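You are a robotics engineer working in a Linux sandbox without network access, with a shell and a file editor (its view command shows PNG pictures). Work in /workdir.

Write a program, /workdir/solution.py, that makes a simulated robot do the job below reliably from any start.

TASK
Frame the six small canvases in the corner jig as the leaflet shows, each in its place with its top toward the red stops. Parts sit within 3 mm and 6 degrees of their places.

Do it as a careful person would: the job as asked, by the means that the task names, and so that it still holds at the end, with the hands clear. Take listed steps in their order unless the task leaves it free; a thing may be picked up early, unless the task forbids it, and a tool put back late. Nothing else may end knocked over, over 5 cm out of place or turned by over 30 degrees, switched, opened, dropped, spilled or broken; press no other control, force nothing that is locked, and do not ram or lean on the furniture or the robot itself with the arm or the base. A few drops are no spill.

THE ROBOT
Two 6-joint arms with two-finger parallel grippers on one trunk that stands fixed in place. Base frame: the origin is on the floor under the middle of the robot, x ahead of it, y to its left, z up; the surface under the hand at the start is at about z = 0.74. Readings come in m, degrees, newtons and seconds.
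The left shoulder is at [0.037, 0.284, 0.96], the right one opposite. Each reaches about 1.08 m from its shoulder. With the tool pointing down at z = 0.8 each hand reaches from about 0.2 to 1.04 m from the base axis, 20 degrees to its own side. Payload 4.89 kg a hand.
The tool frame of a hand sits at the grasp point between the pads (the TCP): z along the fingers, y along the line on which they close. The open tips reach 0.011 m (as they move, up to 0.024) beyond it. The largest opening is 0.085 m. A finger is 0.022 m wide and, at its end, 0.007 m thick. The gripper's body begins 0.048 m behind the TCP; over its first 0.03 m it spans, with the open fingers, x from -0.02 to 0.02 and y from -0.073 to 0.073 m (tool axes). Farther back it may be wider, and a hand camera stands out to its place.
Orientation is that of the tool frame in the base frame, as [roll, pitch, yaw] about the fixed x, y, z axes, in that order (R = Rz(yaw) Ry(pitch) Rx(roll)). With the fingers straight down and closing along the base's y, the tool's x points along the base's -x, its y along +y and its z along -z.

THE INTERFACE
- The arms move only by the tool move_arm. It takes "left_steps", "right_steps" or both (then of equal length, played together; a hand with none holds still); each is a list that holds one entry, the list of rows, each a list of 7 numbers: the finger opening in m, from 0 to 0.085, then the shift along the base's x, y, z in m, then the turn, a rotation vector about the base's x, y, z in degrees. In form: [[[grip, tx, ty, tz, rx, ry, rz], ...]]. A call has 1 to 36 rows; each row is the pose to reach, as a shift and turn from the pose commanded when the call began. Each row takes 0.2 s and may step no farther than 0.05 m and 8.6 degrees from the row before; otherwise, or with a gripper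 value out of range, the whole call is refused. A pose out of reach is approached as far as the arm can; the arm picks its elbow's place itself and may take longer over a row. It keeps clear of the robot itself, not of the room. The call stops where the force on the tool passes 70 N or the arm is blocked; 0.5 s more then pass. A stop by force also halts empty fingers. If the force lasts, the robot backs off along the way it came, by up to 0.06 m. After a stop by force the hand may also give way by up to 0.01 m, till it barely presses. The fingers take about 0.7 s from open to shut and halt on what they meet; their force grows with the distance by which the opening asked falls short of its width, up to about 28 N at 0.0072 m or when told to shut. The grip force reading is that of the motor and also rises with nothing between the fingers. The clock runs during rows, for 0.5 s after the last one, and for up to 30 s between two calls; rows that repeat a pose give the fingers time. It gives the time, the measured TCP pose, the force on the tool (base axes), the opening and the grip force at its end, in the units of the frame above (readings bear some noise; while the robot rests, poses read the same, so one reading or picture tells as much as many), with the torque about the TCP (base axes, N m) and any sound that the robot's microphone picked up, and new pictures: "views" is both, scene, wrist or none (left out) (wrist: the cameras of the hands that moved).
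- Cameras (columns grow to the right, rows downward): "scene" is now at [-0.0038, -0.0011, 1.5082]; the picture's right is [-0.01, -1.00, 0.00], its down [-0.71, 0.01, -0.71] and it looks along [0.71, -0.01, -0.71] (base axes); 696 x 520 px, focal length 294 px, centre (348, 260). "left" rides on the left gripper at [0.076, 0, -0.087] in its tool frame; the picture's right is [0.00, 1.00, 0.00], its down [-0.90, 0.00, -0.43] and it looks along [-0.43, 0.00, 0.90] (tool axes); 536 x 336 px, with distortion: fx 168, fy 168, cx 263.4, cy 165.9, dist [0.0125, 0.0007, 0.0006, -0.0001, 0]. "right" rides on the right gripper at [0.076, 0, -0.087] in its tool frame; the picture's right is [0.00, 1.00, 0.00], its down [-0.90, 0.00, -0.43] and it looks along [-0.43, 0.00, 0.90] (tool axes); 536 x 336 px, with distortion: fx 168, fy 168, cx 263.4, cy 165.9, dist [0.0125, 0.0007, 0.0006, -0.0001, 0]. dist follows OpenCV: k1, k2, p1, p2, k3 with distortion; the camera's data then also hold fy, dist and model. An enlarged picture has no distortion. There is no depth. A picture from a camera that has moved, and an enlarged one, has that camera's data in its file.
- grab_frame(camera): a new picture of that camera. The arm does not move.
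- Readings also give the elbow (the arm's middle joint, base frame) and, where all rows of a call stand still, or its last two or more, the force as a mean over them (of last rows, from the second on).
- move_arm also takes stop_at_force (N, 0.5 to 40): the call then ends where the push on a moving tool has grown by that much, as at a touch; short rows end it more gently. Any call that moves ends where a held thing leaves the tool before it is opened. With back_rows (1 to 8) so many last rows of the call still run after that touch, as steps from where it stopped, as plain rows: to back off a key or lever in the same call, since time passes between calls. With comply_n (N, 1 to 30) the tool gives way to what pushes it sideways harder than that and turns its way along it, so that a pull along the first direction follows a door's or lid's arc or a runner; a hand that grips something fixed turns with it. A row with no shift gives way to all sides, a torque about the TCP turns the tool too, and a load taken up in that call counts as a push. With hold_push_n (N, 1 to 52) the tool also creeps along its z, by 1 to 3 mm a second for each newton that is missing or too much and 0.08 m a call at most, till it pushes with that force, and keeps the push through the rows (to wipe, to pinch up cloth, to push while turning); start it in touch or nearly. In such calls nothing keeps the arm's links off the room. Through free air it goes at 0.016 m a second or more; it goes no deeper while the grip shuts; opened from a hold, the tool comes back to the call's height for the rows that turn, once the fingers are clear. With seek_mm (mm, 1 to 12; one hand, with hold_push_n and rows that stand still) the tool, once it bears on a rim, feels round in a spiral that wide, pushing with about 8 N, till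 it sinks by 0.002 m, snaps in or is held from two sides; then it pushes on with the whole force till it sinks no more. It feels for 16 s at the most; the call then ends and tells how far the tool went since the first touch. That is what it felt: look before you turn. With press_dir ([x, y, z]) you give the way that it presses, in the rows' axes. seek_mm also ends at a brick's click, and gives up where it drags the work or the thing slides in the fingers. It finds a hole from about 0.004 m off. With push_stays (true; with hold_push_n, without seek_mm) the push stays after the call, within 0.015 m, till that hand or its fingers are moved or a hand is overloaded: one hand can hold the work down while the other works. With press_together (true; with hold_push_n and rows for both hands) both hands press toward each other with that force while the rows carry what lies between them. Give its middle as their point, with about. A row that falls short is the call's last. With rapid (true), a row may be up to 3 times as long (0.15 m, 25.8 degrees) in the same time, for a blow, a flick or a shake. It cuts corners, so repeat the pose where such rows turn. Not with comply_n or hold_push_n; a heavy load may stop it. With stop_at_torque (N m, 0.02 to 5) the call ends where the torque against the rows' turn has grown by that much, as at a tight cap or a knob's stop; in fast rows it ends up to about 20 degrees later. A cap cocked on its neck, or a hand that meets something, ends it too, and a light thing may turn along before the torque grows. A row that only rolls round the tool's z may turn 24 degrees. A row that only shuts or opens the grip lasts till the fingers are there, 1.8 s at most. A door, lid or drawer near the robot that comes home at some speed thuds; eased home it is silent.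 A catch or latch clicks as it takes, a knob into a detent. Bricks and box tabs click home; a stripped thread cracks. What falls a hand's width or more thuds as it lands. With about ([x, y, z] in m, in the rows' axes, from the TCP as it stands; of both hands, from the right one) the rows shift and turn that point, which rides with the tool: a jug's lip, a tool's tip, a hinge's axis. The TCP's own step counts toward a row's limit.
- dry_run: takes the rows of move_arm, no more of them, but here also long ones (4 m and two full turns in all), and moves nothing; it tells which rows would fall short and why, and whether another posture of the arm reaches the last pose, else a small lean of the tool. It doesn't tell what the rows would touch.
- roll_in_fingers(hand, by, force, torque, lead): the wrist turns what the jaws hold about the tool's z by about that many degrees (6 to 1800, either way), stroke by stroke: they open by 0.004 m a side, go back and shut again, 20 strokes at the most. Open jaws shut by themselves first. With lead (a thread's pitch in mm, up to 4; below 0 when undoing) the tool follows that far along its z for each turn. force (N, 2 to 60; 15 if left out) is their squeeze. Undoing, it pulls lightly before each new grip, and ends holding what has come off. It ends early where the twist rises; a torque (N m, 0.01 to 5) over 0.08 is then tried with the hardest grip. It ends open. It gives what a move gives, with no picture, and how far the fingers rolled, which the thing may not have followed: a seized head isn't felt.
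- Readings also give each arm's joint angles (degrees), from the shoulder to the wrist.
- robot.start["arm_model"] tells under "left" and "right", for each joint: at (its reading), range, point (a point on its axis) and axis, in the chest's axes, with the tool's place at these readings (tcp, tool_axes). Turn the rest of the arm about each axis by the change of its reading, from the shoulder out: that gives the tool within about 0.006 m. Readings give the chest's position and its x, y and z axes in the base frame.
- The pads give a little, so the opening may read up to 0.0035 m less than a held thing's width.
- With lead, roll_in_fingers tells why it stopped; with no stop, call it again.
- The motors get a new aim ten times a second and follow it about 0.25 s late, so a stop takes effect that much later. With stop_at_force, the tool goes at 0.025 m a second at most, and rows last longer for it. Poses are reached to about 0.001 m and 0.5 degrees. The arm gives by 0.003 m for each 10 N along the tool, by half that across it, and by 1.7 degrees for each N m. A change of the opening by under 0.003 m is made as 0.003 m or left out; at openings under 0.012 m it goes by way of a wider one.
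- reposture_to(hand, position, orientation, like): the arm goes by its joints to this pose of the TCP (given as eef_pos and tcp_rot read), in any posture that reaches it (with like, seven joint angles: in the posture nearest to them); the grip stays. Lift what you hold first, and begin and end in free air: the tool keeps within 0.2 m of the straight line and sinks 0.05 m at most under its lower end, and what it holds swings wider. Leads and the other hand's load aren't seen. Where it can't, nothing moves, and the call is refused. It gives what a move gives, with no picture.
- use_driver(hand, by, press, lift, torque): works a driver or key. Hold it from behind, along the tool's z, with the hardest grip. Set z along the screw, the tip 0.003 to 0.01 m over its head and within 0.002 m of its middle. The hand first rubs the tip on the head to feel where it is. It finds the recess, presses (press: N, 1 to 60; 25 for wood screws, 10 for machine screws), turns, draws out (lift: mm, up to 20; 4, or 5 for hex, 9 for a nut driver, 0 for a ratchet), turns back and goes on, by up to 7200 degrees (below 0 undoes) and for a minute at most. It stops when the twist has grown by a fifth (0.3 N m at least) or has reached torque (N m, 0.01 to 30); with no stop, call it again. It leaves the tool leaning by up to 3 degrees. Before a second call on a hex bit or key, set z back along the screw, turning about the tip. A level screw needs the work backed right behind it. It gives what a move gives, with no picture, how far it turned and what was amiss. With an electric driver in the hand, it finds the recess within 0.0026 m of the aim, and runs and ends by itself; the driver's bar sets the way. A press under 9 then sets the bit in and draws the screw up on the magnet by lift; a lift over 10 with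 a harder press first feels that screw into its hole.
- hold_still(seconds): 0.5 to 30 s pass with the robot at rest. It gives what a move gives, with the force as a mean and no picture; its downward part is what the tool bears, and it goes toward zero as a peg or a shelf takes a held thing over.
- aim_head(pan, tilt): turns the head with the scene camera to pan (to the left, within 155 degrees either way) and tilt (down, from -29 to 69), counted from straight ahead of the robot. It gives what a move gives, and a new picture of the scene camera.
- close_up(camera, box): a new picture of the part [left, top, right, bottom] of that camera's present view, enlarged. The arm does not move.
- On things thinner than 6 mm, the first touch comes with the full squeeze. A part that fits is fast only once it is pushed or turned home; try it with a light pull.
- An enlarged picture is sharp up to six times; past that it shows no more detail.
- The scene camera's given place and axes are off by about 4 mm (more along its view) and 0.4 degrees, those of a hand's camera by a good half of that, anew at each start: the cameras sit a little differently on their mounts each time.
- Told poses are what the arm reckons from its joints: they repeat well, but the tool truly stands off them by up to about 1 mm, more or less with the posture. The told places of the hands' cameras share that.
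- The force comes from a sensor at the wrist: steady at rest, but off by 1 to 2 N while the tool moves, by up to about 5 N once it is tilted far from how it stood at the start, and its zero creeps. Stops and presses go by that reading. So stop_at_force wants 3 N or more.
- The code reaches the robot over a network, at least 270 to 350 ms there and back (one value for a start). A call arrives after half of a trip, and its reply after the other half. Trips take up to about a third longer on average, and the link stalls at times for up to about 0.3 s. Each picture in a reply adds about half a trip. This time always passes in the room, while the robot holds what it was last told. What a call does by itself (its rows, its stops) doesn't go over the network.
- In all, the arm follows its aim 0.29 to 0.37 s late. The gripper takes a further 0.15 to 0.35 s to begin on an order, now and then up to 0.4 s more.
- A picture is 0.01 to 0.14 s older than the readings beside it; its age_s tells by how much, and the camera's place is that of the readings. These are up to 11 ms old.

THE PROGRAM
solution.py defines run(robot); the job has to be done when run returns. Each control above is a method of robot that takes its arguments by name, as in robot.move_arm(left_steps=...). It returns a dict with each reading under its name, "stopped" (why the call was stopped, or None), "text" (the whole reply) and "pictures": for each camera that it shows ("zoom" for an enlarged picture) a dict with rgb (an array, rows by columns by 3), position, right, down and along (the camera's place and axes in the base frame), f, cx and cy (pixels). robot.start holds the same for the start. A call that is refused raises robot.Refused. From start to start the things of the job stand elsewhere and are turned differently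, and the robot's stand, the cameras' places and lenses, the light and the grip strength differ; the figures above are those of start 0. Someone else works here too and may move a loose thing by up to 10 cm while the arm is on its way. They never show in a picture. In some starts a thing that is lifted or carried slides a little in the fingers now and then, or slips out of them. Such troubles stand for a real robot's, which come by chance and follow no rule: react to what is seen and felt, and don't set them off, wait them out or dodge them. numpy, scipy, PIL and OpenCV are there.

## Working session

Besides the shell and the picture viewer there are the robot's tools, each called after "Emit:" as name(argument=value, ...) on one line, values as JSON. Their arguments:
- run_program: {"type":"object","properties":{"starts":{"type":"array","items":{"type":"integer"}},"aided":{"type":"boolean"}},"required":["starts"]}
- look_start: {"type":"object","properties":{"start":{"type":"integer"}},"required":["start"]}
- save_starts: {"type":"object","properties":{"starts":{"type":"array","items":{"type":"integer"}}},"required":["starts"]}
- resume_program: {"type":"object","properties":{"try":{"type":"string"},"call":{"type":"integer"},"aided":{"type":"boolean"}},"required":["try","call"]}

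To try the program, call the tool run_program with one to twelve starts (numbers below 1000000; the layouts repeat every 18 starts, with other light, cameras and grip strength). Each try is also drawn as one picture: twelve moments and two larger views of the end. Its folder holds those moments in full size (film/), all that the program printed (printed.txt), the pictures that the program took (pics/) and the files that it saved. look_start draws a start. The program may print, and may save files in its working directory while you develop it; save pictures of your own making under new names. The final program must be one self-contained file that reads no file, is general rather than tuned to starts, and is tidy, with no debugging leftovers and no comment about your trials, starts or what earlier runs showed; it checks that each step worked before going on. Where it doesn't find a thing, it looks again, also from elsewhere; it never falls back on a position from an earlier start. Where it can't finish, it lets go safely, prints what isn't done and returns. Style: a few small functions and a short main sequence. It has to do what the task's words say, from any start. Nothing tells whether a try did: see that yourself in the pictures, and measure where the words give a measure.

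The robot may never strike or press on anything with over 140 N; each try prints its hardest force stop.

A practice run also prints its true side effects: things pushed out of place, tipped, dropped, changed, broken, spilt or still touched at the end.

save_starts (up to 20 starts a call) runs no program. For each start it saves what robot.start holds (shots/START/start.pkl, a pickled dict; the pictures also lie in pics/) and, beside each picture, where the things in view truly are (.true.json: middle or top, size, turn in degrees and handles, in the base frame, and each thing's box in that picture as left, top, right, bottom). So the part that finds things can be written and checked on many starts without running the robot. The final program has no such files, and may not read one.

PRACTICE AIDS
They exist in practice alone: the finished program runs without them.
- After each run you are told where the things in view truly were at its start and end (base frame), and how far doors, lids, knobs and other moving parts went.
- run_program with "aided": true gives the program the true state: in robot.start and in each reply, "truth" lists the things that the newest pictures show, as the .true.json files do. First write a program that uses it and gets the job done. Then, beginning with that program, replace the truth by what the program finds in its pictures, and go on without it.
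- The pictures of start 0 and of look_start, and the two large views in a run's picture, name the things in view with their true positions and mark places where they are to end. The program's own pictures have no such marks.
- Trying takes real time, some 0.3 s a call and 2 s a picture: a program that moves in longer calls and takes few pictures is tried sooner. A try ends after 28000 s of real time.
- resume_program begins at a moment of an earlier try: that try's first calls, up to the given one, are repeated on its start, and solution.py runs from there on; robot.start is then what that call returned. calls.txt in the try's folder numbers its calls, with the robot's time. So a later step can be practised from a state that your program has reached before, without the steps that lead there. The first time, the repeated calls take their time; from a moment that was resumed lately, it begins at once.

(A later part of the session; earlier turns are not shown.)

```bash
cd /workdir/dev; cat p3_arm.py; cat p4_plan.py
```

```text
# ---------------------------------------------------------------- the arms

def tool_pose(position, yaw, lean=0.0):
    """Fingers down; at yaw 0 the camera is toward the robot, and a positive lean raises it."""
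    return pose(*position, yaw) @ turn(y=180 + lean)


class Camera:
    """The mount is the camera's pose on what carries it: a hand's tool or, for the head, the base."""

    def __init__(self, robot, name, picture, carrier=np.eye(4)):
        self.robot, self.name, self.whole = robot, name, View(picture, told_pose(picture))
        self.mount = inv(carrier) @ self.whole.camera

    def enlarge(self, points, carrier=np.eye(4), tiles=1):
        """Enlarged pictures that, side by side, show the points."""
        self.whole.camera, size = carrier @ self.mount, self.whole.size
        pixels = np.clip(self.whole.project(points), 0, size)
        extent = np.ptp(pixels, axis=0) / [tiles, 1]
        half = size * np.clip(np.max((extent + 8) / size), 1 / 6, 1) / 2
        middles = [np.clip(pixels.min(0) + extent * [tile + 0.5, 0.5], half, size - half) for tile in range(tiles)]
        boxes = [np.rint(np.r_[middle - half, middle + half]).astype(int).tolist() for middle in middles]
        return [self.robot.close_up(camera=self.name, box=box)["pictures"]["zoom"] for box in boxes]

    def calibrate(self, view, shape, at, span):
        """Corrects the mount, and the view, by a shape whose pose is known."""
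        seen, score = fit(view, shape, at, span, pivot=inv(at) @ view.camera)
        if score < 0.3:
            raise Setback(f"the {self.name} camera could not be checked")
        change = inv(view.camera) @ at @ inv(seen) @ view.camera
        self.mount, view.camera = self.mount @ change, view.camera @ change


# What a hand holds: the part, its pose in the tool frame, and the opening at which the jaws let go of it.
Load = namedtuple("Load", "part in_hand opening")


class Arm:
    REACH, ROLL_LIMIT = 0.808, 168

    def __init__(self, robot, side):
        self.robot, self.side, self.sign = robot, side, 1 if side == "right" else -1
        self.base = np.array([0.06, -0.42 * self.sign, 0.96])
        self.note(robot.start)
        self.camera = Camera(robot, side, robot.start["pictures"][side], self.tool)
        self.home = tool_pose((0.5, -0.28, 1.27) if side == "right" else (0.45, 0.4, 1.27), 0)
        self.asked, self.load = 0.085, None

    def note(self, reply):
        self.tool = pose(*reply[self.side + "_eef_pos"])
        self.tool[:3, :3] = Rotation.from_euler("xyz", reply[self.side + "_tcp_rot"], degrees=True).as_matrix()
        self.opening = reply[self.side + "_gripper_width"]

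    def held(self):
        return self.tool @ self.load.in_hand

    def wrist(self, position, axis):
        """The forearm's end, and the tool's x axis at no roll, for a TCP and a direction of the fingers."""
        centre = position - 0.242 * axis
        x, y, _ = centre - self.base
        heading = np.arctan2(y, x) - self.sign * np.arcsin(0.134 / max(np.hypot(x, y), 0.2))
        across = np.array([-np.sin(heading), np.cos(heading), 0])
        inward = unit(cross(across, axis))
        return centre + 0.1 * inward - 0.127 * self.sign * across, inward

    def coordinates(self, tool):
        """TCP, direction of the fingers, and the roll of the last joint."""
        inward = self.wrist(tool[:3, 3], tool[:3, 2])[1]
        return np.r_[tool[:3, 3], tool[:3, 2], np.arctan2(-inward @ tool[:3, 1], inward @ tool[:3, 0]) / DEG]

    def tool_at(self, coordinates):
        position, axis, roll = coordinates[:3], unit(coordinates[3:6]), coordinates[6]
        inward, tool = self.wrist(position, axis)[1], pose(*position)
        tool[:3, :3] = np.c_[inward, cross(axis, inward), axis]
        return tool @ pose(yaw=roll)

    def reaches(self, tool):
        forearm = self.wrist(tool[:3, 3], tool[:3, 2])[0]
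        return (0.2 < np.linalg.norm(forearm - self.base) < self.REACH
                and abs(self.coordinates(tool)[6]) < self.ROLL_LIMIT)

    def path(self, stations, stride=0.04):
        """Poses along straight lines through the stations, with the last joint kept within its range."""
        poses = []
        for a, b in zip(stations, stations[1:]):
            start, end = self.coordinates(a), self.coordinates(b)
            for count in itertools.count(int(np.linalg.norm((end - start)[:3]) / stride) + 1):
                leg = [self.tool_at(c) for c in np.linspace(start, end, count + 1)]
                if all(angle_between(p, q) < 8.2 for p, q in zip(leg, leg[1:])):
                    break
            poses += leg[1:]
        return poses

    def play(self, poses, **guard):
        """Goes through the poses; tells why it was stopped on the way, if it was."""
        for first in range(0, len(poses), 36):
            rows = [[self.asked, *(at - self.tool)[:3, 3], *untwist(at @ inv(self.tool))[3:] / DEG]
                    for at in poses[first:first + 36]]
            reply = self.robot.move_arm(**{self.side + "_steps": [np.array(rows).tolist()]}, **guard)
            self.note(reply)
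            if reply["stopped"]:
                return reply["stopped"]
        return None

    def follow(self, stations, stride, **guard):
        stopped = self.play(self.path([self.tool, *stations], stride), **guard)
        if stopped and "left the tool" in stopped:
            raise Setback("the part has slipped in the fingers")
        return stopped

    def move(self, *stations, stride=0.04):
        if self.follow(stations, stride) or distance(self.tool, stations[-1]) > 0.01:
            raise Setback(f"the {self.side} arm was held up")

    def feel(self, *stations, stride, force):
        return self.follow(stations, stride, stop_at_force=force)

    def set_jaws(self, opening):
        self.asked = min(opening, 0.085) if opening > 0.012 else 0.0
        return self.play([self.tool] * 2)

    def look(self, points):
        self.note(self.robot.hold_still(seconds=0.5))
        view = View(self.camera.enlarge(points, self.tool)[0], self.tool @ self.camera.mount)
        view.blockers = [(gripper_shape(round(self.opening, 3)), self.tool)]
        return view

# ---------------------------------------------------------------- planning

@dataclass(eq=False)
class Part:
    """For a canvas, top_evidence adds up how clearly the pictures have shown that its pose has the top right."""
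    kind: Kind
    at: np.ndarray
    seat: Seat = None
    motif: str = None
    top_evidence: float = 0.0

    @property
    def lies_flat(self):
        return abs(self.at[2, 3] - TABLE_Z) < 0.006 and tilt_of(self.at) < 2

    @property
    def is_tipped(self):
        return self.kind is KEY and tilt_of(self.at) > 60

    def lies_as(self, goal):
        """Whether each corner is where that pose has it."""
        offsets = apply(self.at, self.kind.shape.corners) - apply(goal, self.kind.shape.corners)
        aside, up = np.linalg.norm(offsets[:, :2], axis=1), offsets[:, 2]
        return aside.max() < 3 * MM and up.max() < 3.5 * MM and up.mean() > -5 * MM


class Bench:
    """What is known of the table: its corners, the jig, the leaflet and the parts. It also keeps the tool
    poses of moves that failed, and the poses at which the head camera seemed to show a part but erred."""

    def __init__(self, robot):
        self.robot, self.arms = robot, [Arm(robot, "left"), Arm(robot, "right")]
        self.head = self.low = self.high = self.jig = self.leaflet = self.relief = None
        self.parts, self.misses, self.mistaken, self.last_place = [], [], [], None

    def solids(self, near, *but, reach=0.25):
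        things = [(JIG.shape, self.jig)] + [(part.kind.shape, part.at) for part in self.parts if part not in but]
        return [(shape, at) for shape, at in things if distance(at, near) < reach]

    def in_seat(self, seat):
        return next((part for part in self.parts if part.seat is seat), None)

    def empty(self, seats):
        return [seat for seat in seats if not self.in_seat(seat)]

    def loose(self):
        return [part for part in self.parts if not part.seat]

    def missing(self):
        """The kinds of which parts are yet to be found, one entry for each."""
        return list((Counter(seat.kind for seat in SEATS) - Counter(part.kind for part in self.parts)).elements())


def relief_of(bench):
    """The heights of the bare table and of the leaflet, with a margin round it, for each square millimetre."""
    xs, ys = [np.arange(low - BORDER, high + BORDER, MM) for low, high in zip(bench.low, bench.high)]
    behind, aside, _ = np.moveaxis(apply(inv(bench.leaflet), plane(xs, ys, TABLE_Z)), 2, 0)
    leaflet = (np.abs(aside) < 0.222) * (behind < 0.19) * np.clip(1.73 * (behind + 0.012), 0, 0.27)
    return np.float32(TABLE_Z + leaflet)


class Obstacles:
    """A map of heights over the table, and the walls behind it and to its right."""

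    def __init__(self, bench, *but):
        self.bench, self.origin, heights = bench, bench.low - BORDER, np.zeros_like(bench.relief)
        solids = [(JIG.shape, bench.jig, 0)]
        solids += [(part.kind.hull, part.at, 0 if part.seat else 3) for part in bench.parts if part not in but]
        faces = [(apply(at, face), margin) for shape, at, margin in solids for face in shape.faces]
        for face, margin in sorted(faces, key=lambda f: f[0][:, 2].max()):
            outline = [np.int32(np.rint((face[:, :2] - self.origin)[:, ::-1] / MM))]
            cv2.fillPoly(heights, outline, face[:, 2].max())
            if margin:
                cv2.polylines(heights, outline, True, face[:, 2].max(), 2 * margin)
        self.heights = np.maximum(heights, bench.relief)

    def headroom(self, points):
        """How far the points may sink before one of them meets something."""
        x, y, z = points.T
        if x.max() > self.bench.high[0] + 0.01 or y.min() < self.bench.low[1] - 0.01:
            return -np.inf
        cells = np.clip(np.rint((points[:, :2] - self.origin) / MM), 0, np.array(self.heights.shape) - 1).astype(int)
        return np.min(z - self.heights[tuple(cells.T)])

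    def could_rest(self, kind, at):
        """Whether a part at this pose would lie on something, neither in the air nor sunk into it."""
        beside_leaflet = overlap(footprint(kind.shape, at), footprint(LEAFLET_SHADE, self.bench.leaflet)) < 0.3
        gap = self.headroom(apply(at, kind.shape.points))
        return at[0, 3] > self.bench.low[0] and beside_leaflet and -0.012 < gap < 0.006

    def allow(self, arm, tool, opening, room=1.5 * MM, load=np.zeros((0, 3))):
        """Whether the arm can take this pose with room to spare, with the load's points in its hand."""
        x, y, z = arm.wrist(tool[:3, 3], tool[:3, 2])[0] - [*self.bench.low, TABLE_Z]
        off_wall = np.interp(x, [0.02, 0.15], [0.072, 0.046])  # a door frame stands out by the table's front
        if not arm.reaches(tool) or y < off_wall or z < 0.1:
            return False
        points = np.vstack([gripper_shape(round(opening, 3)).points, WRIST.points, load])
        return self.headroom(apply(tool, points)) > room

    def allow_descent(self, arm, tool, opening):
        misses = [miss for miss in self.bench.misses
                  if np.linalg.norm((tool - miss)[:2, 3]) < 0.008 and angle_between(tool, miss) < 10]
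        return len(misses) < 2 and self.allow(arm, tool, opening) and arm.reaches(raised(tool, HOVER))


# A way to hold a part: the tool's pose in the part's frame, and the opening with which the jaws come down.
Hold = namedtuple("Hold", "grip tool opening skew seats cost")
# A part's next move: to its seat or, without one, to a spot from where it can be put in.
Move = namedtuple("Move", "part arm hold goal seat cost")


def tool_on(grip, yaw, lean, height):
    """The tool's pose in the part's frame, with the lowest corner of the tips at that height."""
    tool, tip = tool_pose((0, 0, 0), yaw, lean), tip_reach(grip.width * MM)
    corners = apply(tool, [[x * MM, 0, tip - z * MM] for x, z in ((7.7, 0), (-7.7, 0), (11, 3.2), (-11, 3.2))])
    middle = apply(tool, [-np.clip(lean / 6, -6, 6) * MM, 0, tip - 3 * MM])
    return pose(-middle[0], grip.y * MM - middle[1], height * MM - corners[:, 2].min()) @ tool


@functools.lru_cache(maxsize=None)
def holds_for(kind):
    """All ways to hold a kind of part, the surest first."""
    holds, leans = [], range(-kind.most_lean, kind.most_lean + 1, 3)
    for rank, grip in enumerate(kind.grips):
        for skew in range(-grip.skew, grip.skew + 1, 10):
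            along, across, z = apply(inv(pose(0, grip.y * MM, 0, grip.yaw + skew)), kind.shape.points).T / MM
            width = 2 * np.abs(across[(np.abs(along) < 15) & (np.abs(across) < 45) & (z > grip.lowest)]).max()
            for flip, lean, higher in itertools.product((0, 180), leans, {0, grip.highest - grip.lowest}):
                seats = bool(grip.height) and not (lean or skew or higher)
                tool = tool_on(grip, grip.yaw + skew + flip, lean, grip.height if seats else grip.lowest + higher)
                cost = rank + abs(lean) / 10 + abs(skew) / (15 if kind is KEY else 5) + 2 * higher
                holds.append(Hold(grip, tool, min(width + 9, 85) * MM, skew, seats, cost))
    return sorted(holds, key=lambda hold: hold.cost)


def righting_holds():
    """Holds across an edge of a tipped key, which serve both as it lies and when it is upright again."""
    holds = []
    for short, grip, flip, lean in itertools.product((1, 3, 5), KEY.grips, (0, 180), (-45, 45)):
        tool = KEY_MIDDLE @ tool_pose((0, 0, 0), grip.yaw + flip, lean) @ pose(z=-tip_reach(grip.width * MM) - short * MM)
        holds.append(Hold(grip, tool, (grip.width + 9) * MM, 0, False, 0))
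    return holds


def release_opening(hold):
    return (hold.grip.width + 4) * MM


def seating_moves(obstacles, part, seat):
    """The moves by which an upright hand could put the part in, wherever it lies now."""
    bench = obstacles.bench
    goals, holds = seat.goals(bench.jig), [hold for hold in holds_for(part.kind) if hold.seats]
    return [Move(part, arm, hold, goal, seat, hold.cost) for arm, hold, goal in itertools.product(bench.arms, holds, goals)
            if obstacles.allow_descent(arm, raised(goal, 0.018) @ hold.tool, release_opening(hold))]


def best_from(obstacles, at, moves):
    """The easiest of the moves that can begin with the part at this pose."""
    best = None
    for move in moves:
        if obstacles.allow_descent(move.arm, at @ move.hold.tool, move.hold.opening):
            rolls = np.array([move.arm.coordinates(place @ move.hold.tool)[6] for place in (at, move.goal)])
            cost = move.cost + np.ptp(rolls) / 200 + np.abs(rolls).max() / 400
            if not best or cost < best.cost:
                best = move._replace(cost=cost)
    return best


def free_spots(obstacles, part):
    """Level poses on the bare table with room around them, the handiest first."""
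    bench = obstacles.bench
    bare = np.uint8(obstacles.heights < TABLE_Z + MM)
    room = cv2.distanceTransform(bare, cv2.DIST_L2, 5) * MM
    outline, spots = part.kind.shape.corners * [1, 1, 0], []
    outline = np.vstack([outline, part.kind.shape.points[::4] * [1, 1, 0], [0, 0, 0]])
    for x, y, yaw in itertools.product(np.arange(bench.low[0] + 0.03, bench.jig[0, 3] + 0.12, 0.02),
                                       np.arange(bench.low[1] + 0.15, 0.35, 0.02), range(0, 360, 30)):
        spot = pose(x, y, TABLE_Z, yaw)
        points = apply(spot, outline)[:, :2]
        if np.all(points > bench.low + 0.02):
            least = room[tuple(np.int32((points - obstacles.origin) / MM).T)].min()
            if least > 0.006:
                way = sum(np.linalg.norm((spot - at)[:2, 3]) for at in (part.at, bench.jig))
                spots.append((way + abs(wrap(yaw - yaw_of(part.at))) / 2000 - 10 * min(least, 0.03), spot))
    return [spot for _, spot in sorted(spots, key=lambda s: s[0])]


def reaching_holds(obstacles, part):
    """The arms and holds with which the part can be taken as it lies."""
    holds = righting_holds() if part.is_tipped else holds_for(part.kind)
    return ((arm, hold) for hold, arm in itertools.product(holds, obstacles.bench.arms)
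            if obstacles.allow_descent(arm, part.at @ hold.tool, hold.opening))


def staging_move(bench, part, seats, away_from=np.eye(4)):
    """A move that brings the part to a spot from where it can be put in."""
    obstacles = Obstacles(bench, part)
    onward = [move for seat in seats if seat.takes(part) for move in seating_moves(obstacles, part, seat)]
    spots = (spot for spot in free_spots(obstacles, part)
             if distance(spot, away_from) > 0.15 and best_from(obstacles, spot, onward))
    spots = list(itertools.islice(spots, 300)) if onward else []
    for arm, hold in reaching_holds(obstacles, part) if spots else ():
        for spot in spots:
            if obstacles.allow_descent(arm, spot @ hold.tool, hold.opening):
                return Move(part, arm, hold, spot, None, hold.cost)
    return None


def shared_out(bench, seats):
    """Shares the loose parts out among the seats: (part, seat, direct move or None), the easiest first."""
    parts = [part for part in bench.loose() if any(seat.takes(part) for seat in seats)]
    maps, moves = [Obstacles(bench, part) for part in parts], {}
    costs = np.full((len(parts), len(seats)), 1000.0)
    for (i, part), (j, seat) in itertools.product(enumerate(parts), enumerate(seats)):
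        if seat.takes(part):
            move = moves[i, j] = best_from(maps[i], part.at, seating_moves(maps[i], part, seat))
            costs[i, j] = move.cost if move else 20
    pairs = sorted(zip(*optimize.linear_sum_assignment(costs)), key=lambda pair: costs[pair])
    return [(parts[i], seats[j], moves[i, j]) for i, j in pairs if (i, j) in moves]


def possible_moves(bench, seats):
    """First what lies on other things is cleared, then the seats are filled, then what hems a part in is moved."""
    for part in sorted(bench.loose(), key=lambda part: -part.at[2, 3]):
        if not part.lies_flat:
            yield staging_move(bench, part, bench.empty(SEATS))
        if part.is_tipped:  # its other face serves as the top just as well
            upright = np.eye(3)[np.abs(part.at[2, :2]).argmax()]
            part.at = part.at @ KEY_MIDDLE @ turn(*180 * upright) @ inv(KEY_MIDDLE)
            yield staging_move(bench, part, bench.empty(SEATS))
    shares = shared_out(bench, seats)
    for part, seat, move in shares:
        yield move or staging_move(bench, part, [seat])
    for (part, _, _), other in itertools.product(shares, bench.loose()):
        if 0 < distance(other.at, part.at) < 0.2 and any(reaching_holds(Obstacles(bench, part, other), part)):
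            yield staging_move(bench, other, bench.empty(SEATS), away_from=part.at)


def next_move(bench):
    """If there is none, the parts that are due are doubted, and moves that failed are allowed again."""
    seats = next(filter(None, map(bench.empty, STEPS)))
    for move in filter(None, possible_moves(bench, seats)):
        return move
    bench.mistaken += [part.at for part in bench.loose() if any(seat.takes(part) for seat in seats)]
    bench.misses.clear()
    raise Setback(f"no {seats[0].name} was found within reach")


def low_ways(bench, arm, goal):
    """Level ways to the goal, straight or round the leaflet; the lowest and shortest first."""
    def detours(tool):
        x, y, *rest = arm.coordinates(tool)
        x = min(x, bench.jig[0, 3] - 0.03)
        return [[]] + [[arm.tool_at(np.r_[x, aside, rest])] for aside in (max(y, bench.low[1] + 0.22), y)]

    ways = sorted(([arm.tool, *out, *into, goal] for out in detours(arm.tool) for into in detours(goal)), key=len)
    for heights in (np.arange(0.8, 0.87, 0.015), np.arange(0.88, 1.1, 0.04)):
        for way, height in itertools.product(ways, heights):
            yield [raised(tool, max(0, height - tool[2, 3])) for tool in way]


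def winding_ways(arm, goal, is_free):
    """Ways that are found by growing a tree of random steps from either end."""
    trees, random = ([[raised(arm.tool, 0.01)]], [[goal]]), np.random.default_rng()
    for tree in trees * 1000:
        branch = tree[int(len(tree) * random.random() ** 0.5)]
        step = random.normal([0, 0, 0.02, 0, 0, -0.05, 0], [0.05, 0.05, 0.03, 0.15, 0.15, 0, 25])
        station = arm.tool_at(arm.coordinates(branch[-1]) + step)
        if is_free([branch[-1], station]):
            tree.append(branch + [station])
            out, into = [min(side, key=lambda way: distance(way[-1], station)) for side in trees]
            if is_free([out[-1], into[-1]]):
                yield out + into[::-1]


def route(obstacles, arm, goal):
    """Stations to the goal, clear of the parts, the leaflet and the walls."""
    load = apply(arm.load.in_hand, arm.load.part.kind.shape.points[::3]) if arm.load else np.zeros((0, 3))

    def is_free(stations):
        return all(obstacles.allow(arm, tool, arm.opening, 0.012, load) for tool in arm.path(stations, 0.012))

    for way in itertools.chain(filter(is_free, low_ways(obstacles.bench, arm, goal)), winding_ways(arm, goal, is_free)):
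        return way + [goal]
    raise Setback("no free way for the arm")
```

```bash
cd /workdir/dev; cat p5_task.py; cat dbg.py; cat summ.py
```

```text
# ---------------------------------------------------------------- looking

def box_around(at, kind, margin):
    low, high = kind.shape.corners.min(0) - margin, kind.shape.corners.max(0) + margin
    return apply(at, list(itertools.product(*zip(low, high))))


def table_view(bench):
    corners = itertools.product(*zip(np.r_[bench.low - 0.03, TABLE_Z], np.r_[bench.high + 0.02, TABLE_Z + 0.03]))
    return View(stitch(bench.head.enlarge(np.array(list(corners)), tiles=3)), bench.head.mount)


def measure(view, kind, guess, span, least, **options):
    at, score = fit(view, kind.shape, guess, span, **options)
    if score < least:
        raise Setback(f"the {kind.name} is not seen where it should be")
    return at


def check_hand_camera(bench, arm):
    """Checks the camera by the hand's own fingers, held over the jig, and then measures the jig with it."""
    arm.move(tool_pose(apply(bench.jig, (-0.05, 0, 0.08)), 0))
    pads = Shape(*finger_pads(arm.opening), spacing=1)
    view = arm.look(apply(arm.tool, pads.corners * 1.15))
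    view.blockers = []
    arm.camera.calibrate(view, pads, arm.tool, leeway(6, 6, 6, rz=0.8))
    bench.jig = measure(arm.look(box_around(bench.jig, JIG, 0.01)), JIG, bench.jig, leeway(25, 25, 1, rz=2), 0.4)
    arm.move(arm.home)


def set_up(bench):
    """Finds the table, the jig and the leaflet, and checks the three cameras."""
    for arm in bench.arms:
        arm.move(arm.home)
    picture = bench.robot.aim_head(pan=-4, tilt=46)["pictures"]["scene"]
    bench.head = Camera(bench.robot, "scene", picture)
    bench.low, bench.high = find_table(bench.head.whole)
    overview = table_view(bench)
    bench.jig = find_jig(overview, bench.low, bench.high)
    for arm in bench.arms:
        check_hand_camera(bench, arm)
    bench.head.calibrate(overview, JIG.shape, bench.jig, leeway(0, 0, 8, 1.5, 1.5, 1.2))
    bench.low, bench.high = find_table(overview)
    behind_jig = pose(*bench.jig[:2, 3], TABLE_Z) @ pose(0.16)
    bench.leaflet = fit(View(picture, bench.head.mount), LEAFLET, behind_jig, leeway(60, 130, rz=8))[0]
    bench.relief = relief_of(bench)


def read_top(view, part):
    """Weighs which end of a canvas is its top; tells whether its pose had to be turned round."""
    if not part.motif:
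        return False
    part.top_evidence -= np.diff(likeness(view, part.at, part.motif))[0]
    if part.top_evidence > -0.01:
        return False
    part.at, part.top_evidence = part.at @ pose(yaw=180), -part.top_evidence
    return True


def enter(bench, view, parts):
    """Adds newly found parts to the known ones. A canvas counts only if it shows a motif that is still missing."""
    canvases = [part for part in parts if part.kind is CANVAS]
    motifs = [motif for motif in MOTIFS if all(part.motif != motif for part in bench.parts)]
    scores = np.array([likeness(view, part.at, motif).max() for part in canvases for motif in motifs])
    scores = scores.reshape(len(canvases), len(motifs))
    for i, j in zip(*optimize.linear_sum_assignment(-scores)):
        if scores[i, j] > 0.2:
            canvases[i].motif = motifs[j]
            read_top(view, canvases[i])
    for part in parts:
        if part.motif or part.kind is not CANVAS:
            part.seat = next((seat for seat in bench.empty(SEATS) if seat.takes(part)
                              and any(map(part.lies_as, seat.goals(bench.jig)))), None)
            bench.parts.append(part)


def look_down_on(bench, point):
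    """Brings a hand's camera over a point; gives that arm, or None if neither gets there."""
    obstacles = Obstacles(bench)
    for lean, yaw, arm in itertools.product((0, -15, -30, -45, 15), (0, 40, -40, 80, -80), bench.arms[::-1]):
        tool = tool_pose(point, yaw, lean) @ pose(-0.045, 0, -0.12)
        if obstacles.allow(arm, tool, 0.085, 0.03) and arm.reaches(raised(tool, HOVER)):
            travel(bench, arm, tool, 0.085)
            return arm
    return None


def look_again(bench, kind, guess):
    """Looks down on a pose, and enters the part that lies there, if one does."""
    if arm := look_down_on(bench, guess[:3, 3]):
        view = arm.look(box_around(guess, kind, 0.02))
        at, score = fit(view, kind.shape, guess, leeway(5, 5, 5, 8, 8, 6), bench.solids(guess))
        if tilt_of(at) < 20 and not overlap(footprint(kind.shape, at), footprint(JIG.shape, bench.jig)):
            flat = fit(view, kind.shape, pose(*at[:2, 3], TABLE_Z, yaw_of(at)), leeway(6, 6, 2, rz=5))
            at, score = flat if flat[1] > score - 0.06 else (at, score)
        if score > 0.5 and Obstacles(bench).could_rest(kind, at):
            enter(bench, view, [Part(kind, at)])


def search_near(bench, point):
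    """Looks for the missing parts around a point, in whatever way they lie."""
    for kind in bench.missing():
        if arm := look_down_on(bench, point):
            half = 0.1 + kind.shape.corners[:, 0].max()
            view = arm.look(point + np.c_[rectangle(half, half), np.zeros(4)])
            view.explain(bench.solids(pose(*point), reach=0.4))
            at, score = find_stray(view, kind, point, Obstacles(bench).could_rest)
            if score > 0.35:
                look_again(bench, kind, at)


def survey(bench):
    """Finds the missing parts that the head camera shows on the table."""
    park(bench, bench.arms)
    view = table_view(bench)
    view.blockers = [(LEAFLET_SHADE, bench.leaflet)]
    finder = Finder(view, bench.low - 0.02, bench.high + 0.02)
    taken = [footprint(JIG.shape, bench.jig), footprint(LEAFLET_SHADE, bench.leaflet)]
    found = find_parts(view, finder, bench.missing(), taken)
    enter(bench, view, [Part(kind, at) for kind, at in found if all(distance(at, no) > 0.008 for no in bench.mistaken)])


def take_stock(bench):
    """Finds the loose parts anew. What the head camera does not show, the hands' cameras look for:
    where it last lay, then where a hand last worked, and from there outward all over the table."""
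    earlier, bench.parts = bench.loose(), [part for part in bench.parts if part.seat]
    survey(bench)
    for part in earlier:
        if part.kind in bench.missing() and Obstacles(bench).could_rest(part.kind, part.at):
            look_again(bench, part.kind, part.at)
    start = bench.jig[:2, 3] if bench.last_place is None else bench.last_place
    grid = itertools.product(*[np.arange(low + 0.07, high, 0.15) for low, high in zip(bench.low, bench.high)])
    for place in sorted([start, *grid], key=lambda place: np.linalg.norm(place - start)):
        search_near(bench, np.r_[place, TABLE_Z])


def inspect(bench):
    """Looks over the parts in the frame that nothing else pins down; those that no longer sit count as loose."""
    pinned = [support for seat in SEATS if bench.in_seat(seat) for support in seat.supports]
    parts = [part for part in bench.parts if part.seat and part.seat not in pinned]
    if parts and (arm := look_down_on(bench, apply(bench.jig, (0, 0, 0.01)))):
        view = arm.look(box_around(bench.jig, JIG, 0.01))
        jig = measure(view, JIG, bench.jig, leeway(5, 5, 1, rz=1), 0.25, blockers=bench.solids(bench.jig)[1:])
        for part in parts:
            others = bench.solids(part.at, part)
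            if view.shows(apply(part.at, part.kind.shape.points), others).mean() > 0.6:
                goal = min(part.seat.goals(jig), key=lambda goal: angle_between(goal, part.at))
                part.at, score = fit(arm.look(box_around(goal, part.kind, 0.015)), part.kind.shape, goal,
                                     leeway(4, 4, 3, 2, 2, 3), others)
                if score < 0.35 or not part.lies_as(goal):
                    part.seat = None


def measure_seat(bench, view, move, held):
    """Where the part belongs, going by how the parts that carry it lie now."""
    if not move.seat.supports:
        others = [*bench.solids(bench.jig, move.part)[1:], held]
        return measure(view, JIG, bench.jig, leeway(3, 3, 0.5, rz=0.5), 0.25, blockers=others) @ inv(bench.jig) @ move.goal
    shifts = []
    for support in map(bench.in_seat, move.seat.supports):
        others = [*bench.solids(support.at, support, move.part), held]
        at = measure(view, support.kind, support.at, leeway(3, 3, 0.5, rz=1), 0.25, blockers=others)
        nominal = min(support.seat.goals(bench.jig), key=lambda goal: angle_between(goal, at))
        shifts.append(untwist(inv(move.goal) @ at @ inv(nominal) @ move.goal))
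    return move.goal @ twist(np.mean(shifts, 0))


def measure_hold(arm, view):
    """Notes how the part sits in the fingers, in which it may have slid."""
    kind, in_hand = arm.load.part.kind, arm.load.in_hand
    tips = inv(in_hand) @ pose(z=tip_reach(arm.opening) - 4 * MM)
    spans = leeway(4, 1, 1, 0.5, 2, 4 if kind is KEY else 1.5), leeway(10, 1, 8, 2, 15, 4)
    firm, slid = [fit(view, kind.gripped, arm.tool @ in_hand, span, pivot=tips) for span in spans]
    at, score = slid if slid[1] > firm[1] + 0.04 else firm
    if score < 0.42:
        raise Setback(f"the {kind.name} is not seen in the fingers")
    arm.load = arm.load._replace(in_hand=inv(arm.tool) @ at)


# ---------------------------------------------------------------- handling

def park(bench, arms):
    for arm in arms:
        if distance(arm.tool, arm.home) > 0.02:
            arm.move(*route(Obstacles(bench), arm, arm.home))


def travel(bench, arm, goal, opening=None):
    """Takes the tool to the goal, with the other arm out of the way."""
    park(bench, [other for other in bench.arms if other is not arm])
    arm.asked = opening or arm.asked
    arm.move(*route(Obstacles(bench, arm.load and arm.load.part), arm, goal))


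def sight(bench, move):
    """Measures the part from above its hold; tells whether the move is still good."""
    arm, part, hold = move.arm, move.part, move.hold
    travel(bench, arm, raised(part.at @ hold.tool, HOVER), hold.opening)
    view = arm.look(box_around(part.at, part.kind, 0.012))
    span = leeway(10, 10, 1, rz=25 if part.kind is KEY else 6) if part.lies_flat else leeway(6, 6, 6, 6, 6, 6)
    at, score = fit(view, part.kind.shape, part.at, span, bench.solids(part.at, part))
    if score < 0.45:
        bench.mistaken.append(part.at)
        raise Setback(f"the {part.kind.name} is not where it was seen")
    part.at = at
    return not read_top(view, part) and Obstacles(bench, part).allow(arm, at @ hold.tool, hold.opening, 0)


def take_up(bench, move):
    arm, part, hold = move.arm, move.part, move.hold
    grasp = part.at @ hold.tool
    arm.move(raised(grasp, 0.028))
    if arm.feel(grasp, stride=0.005, force=6):
        raise Setback("the fingers met something")
    arm.move(grasp)
    arm.load = Load(part, inv(arm.tool) @ part.at, hold.opening)
    slipped = arm.set_jaws((hold.grip.width - part.kind.squeeze) * MM)
    if slipped or not hold.grip.width * MM - 0.005 < arm.opening < hold.opening - 0.004:
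        let_go(arm, hold.opening)
        raise Setback(f"the {part.kind.name} was not gripped")
    arm.move(raised(arm.tool, HOVER), stride=0.012)


def let_go(arm, opening):
    arm.load = None
    arm.set_jaws(opening)
    arm.move(raised(arm.tool, HOVER), stride=0.012)


def lower(bench, arm, goal):
    """Carries the load to the goal and lowers it till it bears; gives how far above the goal that is."""
    tool = goal @ inv(arm.load.in_hand)
    travel(bench, arm, raised(tool, HOVER))
    arm.move(raised(tool, 0.028))
    arm.feel(raised(tool, -0.002), stride=0.004, force=4)
    return (arm.tool - tool)[2, 3]


def set_down(bench, move):
    arm, part = move.arm, move.part
    if lower(bench, arm, move.goal) > 7 * MM:
        raise Setback(f"something lies under the {part.kind.name}")
    part.at = move.goal
    let_go(arm, move.hold.opening)
    view = arm.look(box_around(part.at, part.kind, 0.015))
    span = leeway(12, 12, 1, rz=abs(move.hold.skew) + 10)
    part.at = measure(view, part.kind, part.at, span, 0.45, blockers=bench.solids(part.at, part))


def line_up(bench, move):
    """Brings the part over its seat, measures both in one picture, and gives the seat's exact pose."""
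    arm, part, goal = move.arm, move.part, move.goal
    travel(bench, arm, raised(goal, HOVER) @ inv(arm.load.in_hand))
    aside, obstacles = {KEY: 0.03, CANVAS: 0.05}.get(part.kind, 0), Obstacles(bench, part)
    places = [raised(goal, 0.04) @ inv(arm.load.in_hand) @ pose(-share * aside) for share in (1, 0.6, 0.3, 0)]
    arm.move(next((tool for tool in places if obstacles.allow(arm, tool, arm.opening, 0.008)), places[-1]))
    view = arm.look(np.vstack([box_around(goal, part.kind, 0.025), box_around(arm.held(), part.kind, 0.01)]))
    measure_hold(arm, view)
    return measure_seat(bench, view, move, (part.kind.shape, arm.held()))


def insert(arm, goal, seat):
    """Lowers the part into its seat; where it bears on a rim, it is felt into place."""
    way = [(2.5, 28), (2.5, 13.5), (0, 13)] if seat.kind is SHORT_BAR else [(0, 28), (0, 14)]
    stations = [goal @ pose(0, out * MM, up * MM) for out, up in way] + [raised(goal, seat.drop - 1.5 * MM)]
    arm.move(stations[0] @ inv(arm.load.in_hand))
    measure_hold(arm, arm.look(box_around(arm.held(), seat.kind, 0.01)))
    tools = [at @ inv(arm.load.in_hand) for at in stations]
    arm.feel(*tools[:-1], stride=0.004, force=8)
    arm.feel(tools[-1], stride=0.002, force=12)
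    if 3.5 * MM < (arm.tool - tools[-1])[2, 3] < 12 * MM:
        arm.play([arm.tool] * 2, hold_push_n=8, seek_mm=3)
    if (arm.tool - tools[-1])[2, 3] > 5 * MM:
        raise Setback(f"the {seat.name} does not go in")


def press_key(arm, goal):
    """Presses a key home with the shut fingers."""
    touch = tool_pose(apply(goal, (0, 0, 15 * MM + tip_reach(0))), yaw_of(arm.tool) + 180)
    opening = arm.asked
    arm.set_jaws(0)
    arm.move(raised(touch, 0.012))
    arm.feel(raised(touch, -0.004), stride=0.003, force=8)
    arm.move(raised(touch, 0.02))
    arm.asked = opening + 0.01
    arm.move(raised(touch, HOVER))


def put_in(bench, move):
    arm, part, seat = move.arm, move.part, move.seat
    goal = line_up(bench, move)
    insert(arm, goal, seat)
    part.at = goal
    let_go(arm, release_opening(move.hold))
    if part.kind is KEY:
        press_key(arm, goal)
    view = arm.look(box_around(goal, part.kind, 0.012))
    part.at = measure(view, part.kind, goal, leeway(4, 4, 6, 3, 3, 4), 0.35, blockers=bench.solids(goal, part))
    read_top(view, part)
    if not any(part.lies_as(goal @ inv(move.goal) @ way) for way in seat.goals(bench.jig)):
        raise Setback(f"the {seat.name} does not sit right")
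    part.at, part.seat = goal, seat


def withdraw(bench):
    """Takes back whatever a hand may still hold, lets go of it there, and parks both arms."""
    for arm in bench.arms:
        if arm.tool[2, 3] < TABLE_Z + 0.075:
            arm.play(arm.path([arm.tool, raised(arm.tool, 0.03)], 0.01))
        if arm.load:
            try:
                lower(bench, arm, arm.load.part.at)
            except Setback:
                arm.play(arm.path([arm.tool, raised(arm.tool, TABLE_Z - arm.tool[2, 3])], 0.005), stop_at_force=4)
            let_go(arm, arm.load.opening)
    park(bench, bench.arms)


def assemble(bench):
    """Makes move after move. Each counts as a miss until it has worked."""
    for _ in range(4 * len(SEATS)):
        if not bench.empty(SEATS):
            return
        move = next_move(bench)
        bench.misses += [move.part.at @ move.hold.tool, move.goal @ move.hold.tool]
        try:
            if sight(bench, move):
                take_up(bench, move)
                (put_in if move.seat else set_down)(bench, move)
                del bench.misses[-2:]
        finally:
            bench.last_place = move.arm.tool[:2, 3]


def attempt(bench):
    if bench.relief is None:
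        set_up(bench)
    withdraw(bench)
    inspect(bench)
    take_stock(bench)
    assemble(bench)
    inspect(bench)


def carry_out(step, bench):
    try:
        step(bench)
    except (Setback, bench.robot.Refused) as setback:
        print("Setback:", setback)


def run(robot):
    bench, attempts = Bench(robot), Counter()
    while (still_empty := len(bench.empty(SEATS))) and attempts[still_empty] < ATTEMPTS:
        attempts[still_empty] += 1
        carry_out(attempt, bench)
    if bench.relief is not None:
        carry_out(withdraw, bench)
    undone = [seat.name for seat in bench.empty(SEATS)]
    print("Not in the frame: " + ", ".join(undone) if undone else "All six canvases are framed.")

# ================= debug hooks
import pickle, sys, time, traceback, random
np.set_printoptions(suppress=True, precision=2, linewidth=200)
DBG={'n':0,'t':0,'views':[],'truth':{}}
def _fmt(T):
    e=untwist(T); return '[%.1f %.1f %.1f|%.1f %.1f %.1f]'%(*(e[:3]*1000),*(e[3:]/DEG))
class Spy:
    def __init__(s,r): s.r=r; s.start=r.start; s.Refused=r.Refused; s.calls=0
    def __getattr__(s,name):
        def f(**k):
            r=getattr(s.r,name)(**k); s.calls+=1; DBG['reply']=r; DBG['t']=r.get('t',DBG['t'])
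            if r.get('truth') and r.get('pictures'): DBG['last']=r['truth']
            if name=='move_arm' and (r['stopped'] or 'stop_at_force' in k or 'hold_push_n' in k):
                side='left' if 'left_steps' in k else 'right'
                print('   #%d'%s.calls,'SEEK' if 'seek_mm' in k else 'guard',k.get('stop_at_force'),'z %.4f'%r[side+'_eef_pos'][2],r[side+'_force'],str(r['stopped']).split(':',1)[-1][:40] if r['stopped'] else '', [l[-70:] for l in r['text'].split('\n') if 'sound' in l.lower() or 'heard' in l.lower() or 'first touch' in l] or '')
            return r
        return f
_fit=fit
def _draw(view,shape,at,blockers=()):
    DBG['n']+=1
    img=(np.clip(view.rgb/255.*1.2,0,1)**.8*255).astype(np.uint8).copy()
    k=2 if img.shape[1]<700 else 1
    img=cv2.resize(img,None,fx=k,fy=k,interpolation=cv2.INTER_CUBIC)
    p=apply(at,shape.points); p=p[view.shows(p,[(shape,at),*blockers])]
    for x,y in (view.project(p)+.5)*k-.5: cv2.circle(img,(int(x*8+.5),int(y*8+.5)),7,(0,255,0),-1,cv2.LINE_AA,3)
    cv2.imwrite('fit%03d.jpg'%DBG['n'],img[:,:,::-1],[cv2.IMWRITE_JPEG_QUALITY,80])
def fit(view,shape,guess,span,blockers=(),pivot=np.eye(4)):
    at,sc=_fit(view,shape,guess,span,blockers,pivot)
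    F=sys._getframe(1); names=[]
    while F and len(names)<4: names.append(F.f_code.co_name); F=F.f_back
    who=next(n for n in names if n!='measure' and n[0]!='<')
    if who not in('find_parts','find_stray','find_jig'):
        _draw(view,shape,at,blockers); print('   fit%d'%DBG['n'],who,'%.2f'%sc,_fmt(inv(guess)@at),'f%d'%view.f)
    return at,sc
def _truth_near(at,kind):
    T=[t for t in DBG.get('last') or [] if 'centre' in t and kind.name.split()[0] in t['name'] and kind.name.split()[-1] in t['name']]
    if not T: return ''
    c=apply(at,(kind.shape.corners.min(0)+kind.shape.corners.max(0))/2); t=min(T,key=lambda t:np.linalg.norm(c-t['centre']))
    return 'truth %s off %s yaw %s/%d tilt %s/%d'%(t['centre'],((c-t['centre'])*1000).round(),t['yaw'],yaw_of(at),t.get('tilt'),tilt_of(at))
_stray=find_stray
def find_stray(view,kind,around,cr):
    t0=time.process_time(); at,sc=_stray(view,kind,around,cr); _draw(view,kind.shape,at)
    print('   fit%d STRAY'%DBG['n'],kind.name,'%.2f'%sc,'at',at[:3,3].round(3).tolist(),'around',around[:2].round(2).tolist(),_truth_near(at,kind))
    K={id(k.shape):k.name for k in (LONG_BAR,SHORT_BAR,KEY,BATTEN,CANVAS,JIG)}; b=DBG['bench']
    if len(DBG['views'])<40: DBG['views'].append(dict(n=DBG['n'],kind=kind.name,rgb=view.rgb,camera=view.camera,f=view.f,centre=view.centre,tool=view.blockers[0][1],leaflet=b.leaflet,solids=[(K[id(s)],a) for s,a in b.solids(pose(*around),reach=.4)],around=around,truth=DBG.get('last')))
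    return at,sc
_enter=enter
def enter(bench,view,parts):
    _enter(bench,view,parts)
    if len(parts)==1: p=parts[0]; print('   ENTER',p.motif or p.kind.name,'in' if p in bench.parts else 'REJECTED','seat' if p.seat else '','flat' if p.lies_flat else 'perched',_truth_near(p.at,p.kind))
    else: print('   stock',len(parts),'missing',[k.name for k in bench.missing()],[(p.motif[:3],round(float(p.top_evidence),2)) for p in parts if p.motif])
_top=read_top
def read_top(view,part):
    r=_top(view,part)
    if r and sys._getframe(1).f_code.co_name!='enter': print('   TURNED',part.motif,part.top_evidence)
    return r
_inspect=inspect
def inspect(bench):
    was=[(p,p.seat) for p in bench.parts if p.seat]; _inspect(bench)
    for p,s in was:
        if not p.seat: print('   UNSEATED',s.name)
_bi=Bench.__init__
def _bi2(s,r): _bi(s,r); DBG['bench']=s
Bench.__init__=_bi2
_next=next_move
def next_move(bench):
    DBG['bench']=bench; t0=time.process_time(); m=_next(bench)
    print('t%d #%d'%(DBG['t'],bench.robot.calls),m.part.motif or m.part.kind.name,m.arm.side,'from',m.part.at[:2,3].round(3).tolist(),'w',m.hold.grip.width,'lean',round(np.arcsin(m.hold.tool[2,0])/DEG),'skew',m.hold.skew,'to',(inv(bench.jig)@m.goal)[:2,3].round(3).tolist(),'' if m.seat else 'STAGE','' if m.part.lies_flat else 'PERCHED')
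    return m
_jaws=Arm.set_jaws
def _sj(self,o):
    was=self.opening; r=_jaws(self,o)
    if o<was and self.load: print('   jaws %.1f asked %.1f F %.1f'%(self.opening*1000,self.asked*1000,DBG['reply'][self.side+'_grip_force']))
    return r
Arm.set_jaws=_sj
def _si(self,*a): Exception.__init__(self,*a); print('   SETBACK',*a)
Setback.__init__=_si
def verdict(spy):
    b=DBG['bench']
    if b.jig is None: return
    T=[t for t in spy.aim_head(pan=-4,tilt=46)['truth'] if 'size' in t and 'turn' not in t and any(w in t['name'] for w in('bar','key','batten','canvas'))]
    T=list({(t['name'],tuple(t['centre'])):t for t in T}.values()); bad=[]; worst=0
    for s in SEATS:
        g=b.jig@s.at; c=apply(g,(s.kind.shape.corners.min(0)+s.kind.shape.corners.max(0))/2*[1,1,1])
        C=[t for t in T if (s.motif or s.kind.name.split()[0]) in t['name']]
        t=min(C,key=lambda t:np.linalg.norm(c-t['centre'])) if C else None
        d=np.linalg.norm((c-t['centre'])[:2]) if t else 9
        per=180 if len(s.goals(b.jig))>1 else 360; dy=abs((t['yaw']-yaw_of(g)+per/2)%per-per/2) if t else 0
        if d>.003 or dy>4 or not -.002<t['centre'][2]-c[2]<.006: bad.append((s.name,t and t['centre'],t and t['yaw']))
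        else: worst=max(worst,d)
    print('VERDICT','OK' if not bad else bad[:4],'worst %.1f'%(worst*1000))
_run=run
def run(robot):
    spy=Spy(robot)
    try: _run(spy)
    except Exception: DBG['crash']=1; traceback.print_exc(limit=-4,file=sys.stdout)
    finally:
        if robot.start.get('truth'): verdict(spy)
        pickle.dump(DBG['views'],open('views.pkl','wb'))
        if DBG['bench'].jig is not None:
            b=DBG['bench']; pickle.dump((b.low,b.high,b.jig,b.leaflet,[(p.kind.name,p.at,p.motif,SEATS.index(p.seat) if p.seat else None) for p in b.parts],[a.tool for a in b.arms]),open('bench.pkl','wb'))
            print('JIG',b.jig[:3,3].round(4).tolist(),round(yaw_of(b.jig),2),'t',DBG['t'],'cpu',round(time.process_time()))
        if 'crash' not in DBG: print(' '*2600+'.')
import sys,glob,re
for d in sorted(glob.glob('/workdir/runs/'+sys.argv[1]+'*')):
    L=open(d+'/printed.txt').read().split('\n'); print('==',d.split('/')[-1]); cur=''; shown=''
    for i,l in enumerate(L):
        if re.match(r't\d+ #',l): cur=l
        if any(w in l for w in('SETBACK','SEEK','ENTER','TURNED','UNSEATED','FORCED','PERCHED')) or ('stock' in l and 'missing []' not in l):
            if cur!=shown: print(' ',cur[:115]); shown=cur
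            if l!=cur: print('     ',(L[i-1].strip()[:70]+' | ' if 'SETBACK' in l else '')+l.strip()[:150])
        elif l.strip() not in('','.') and not l.startswith('   ') and l!=cur and not l.startswith('Setback:'): print('  >',l[:200])
```

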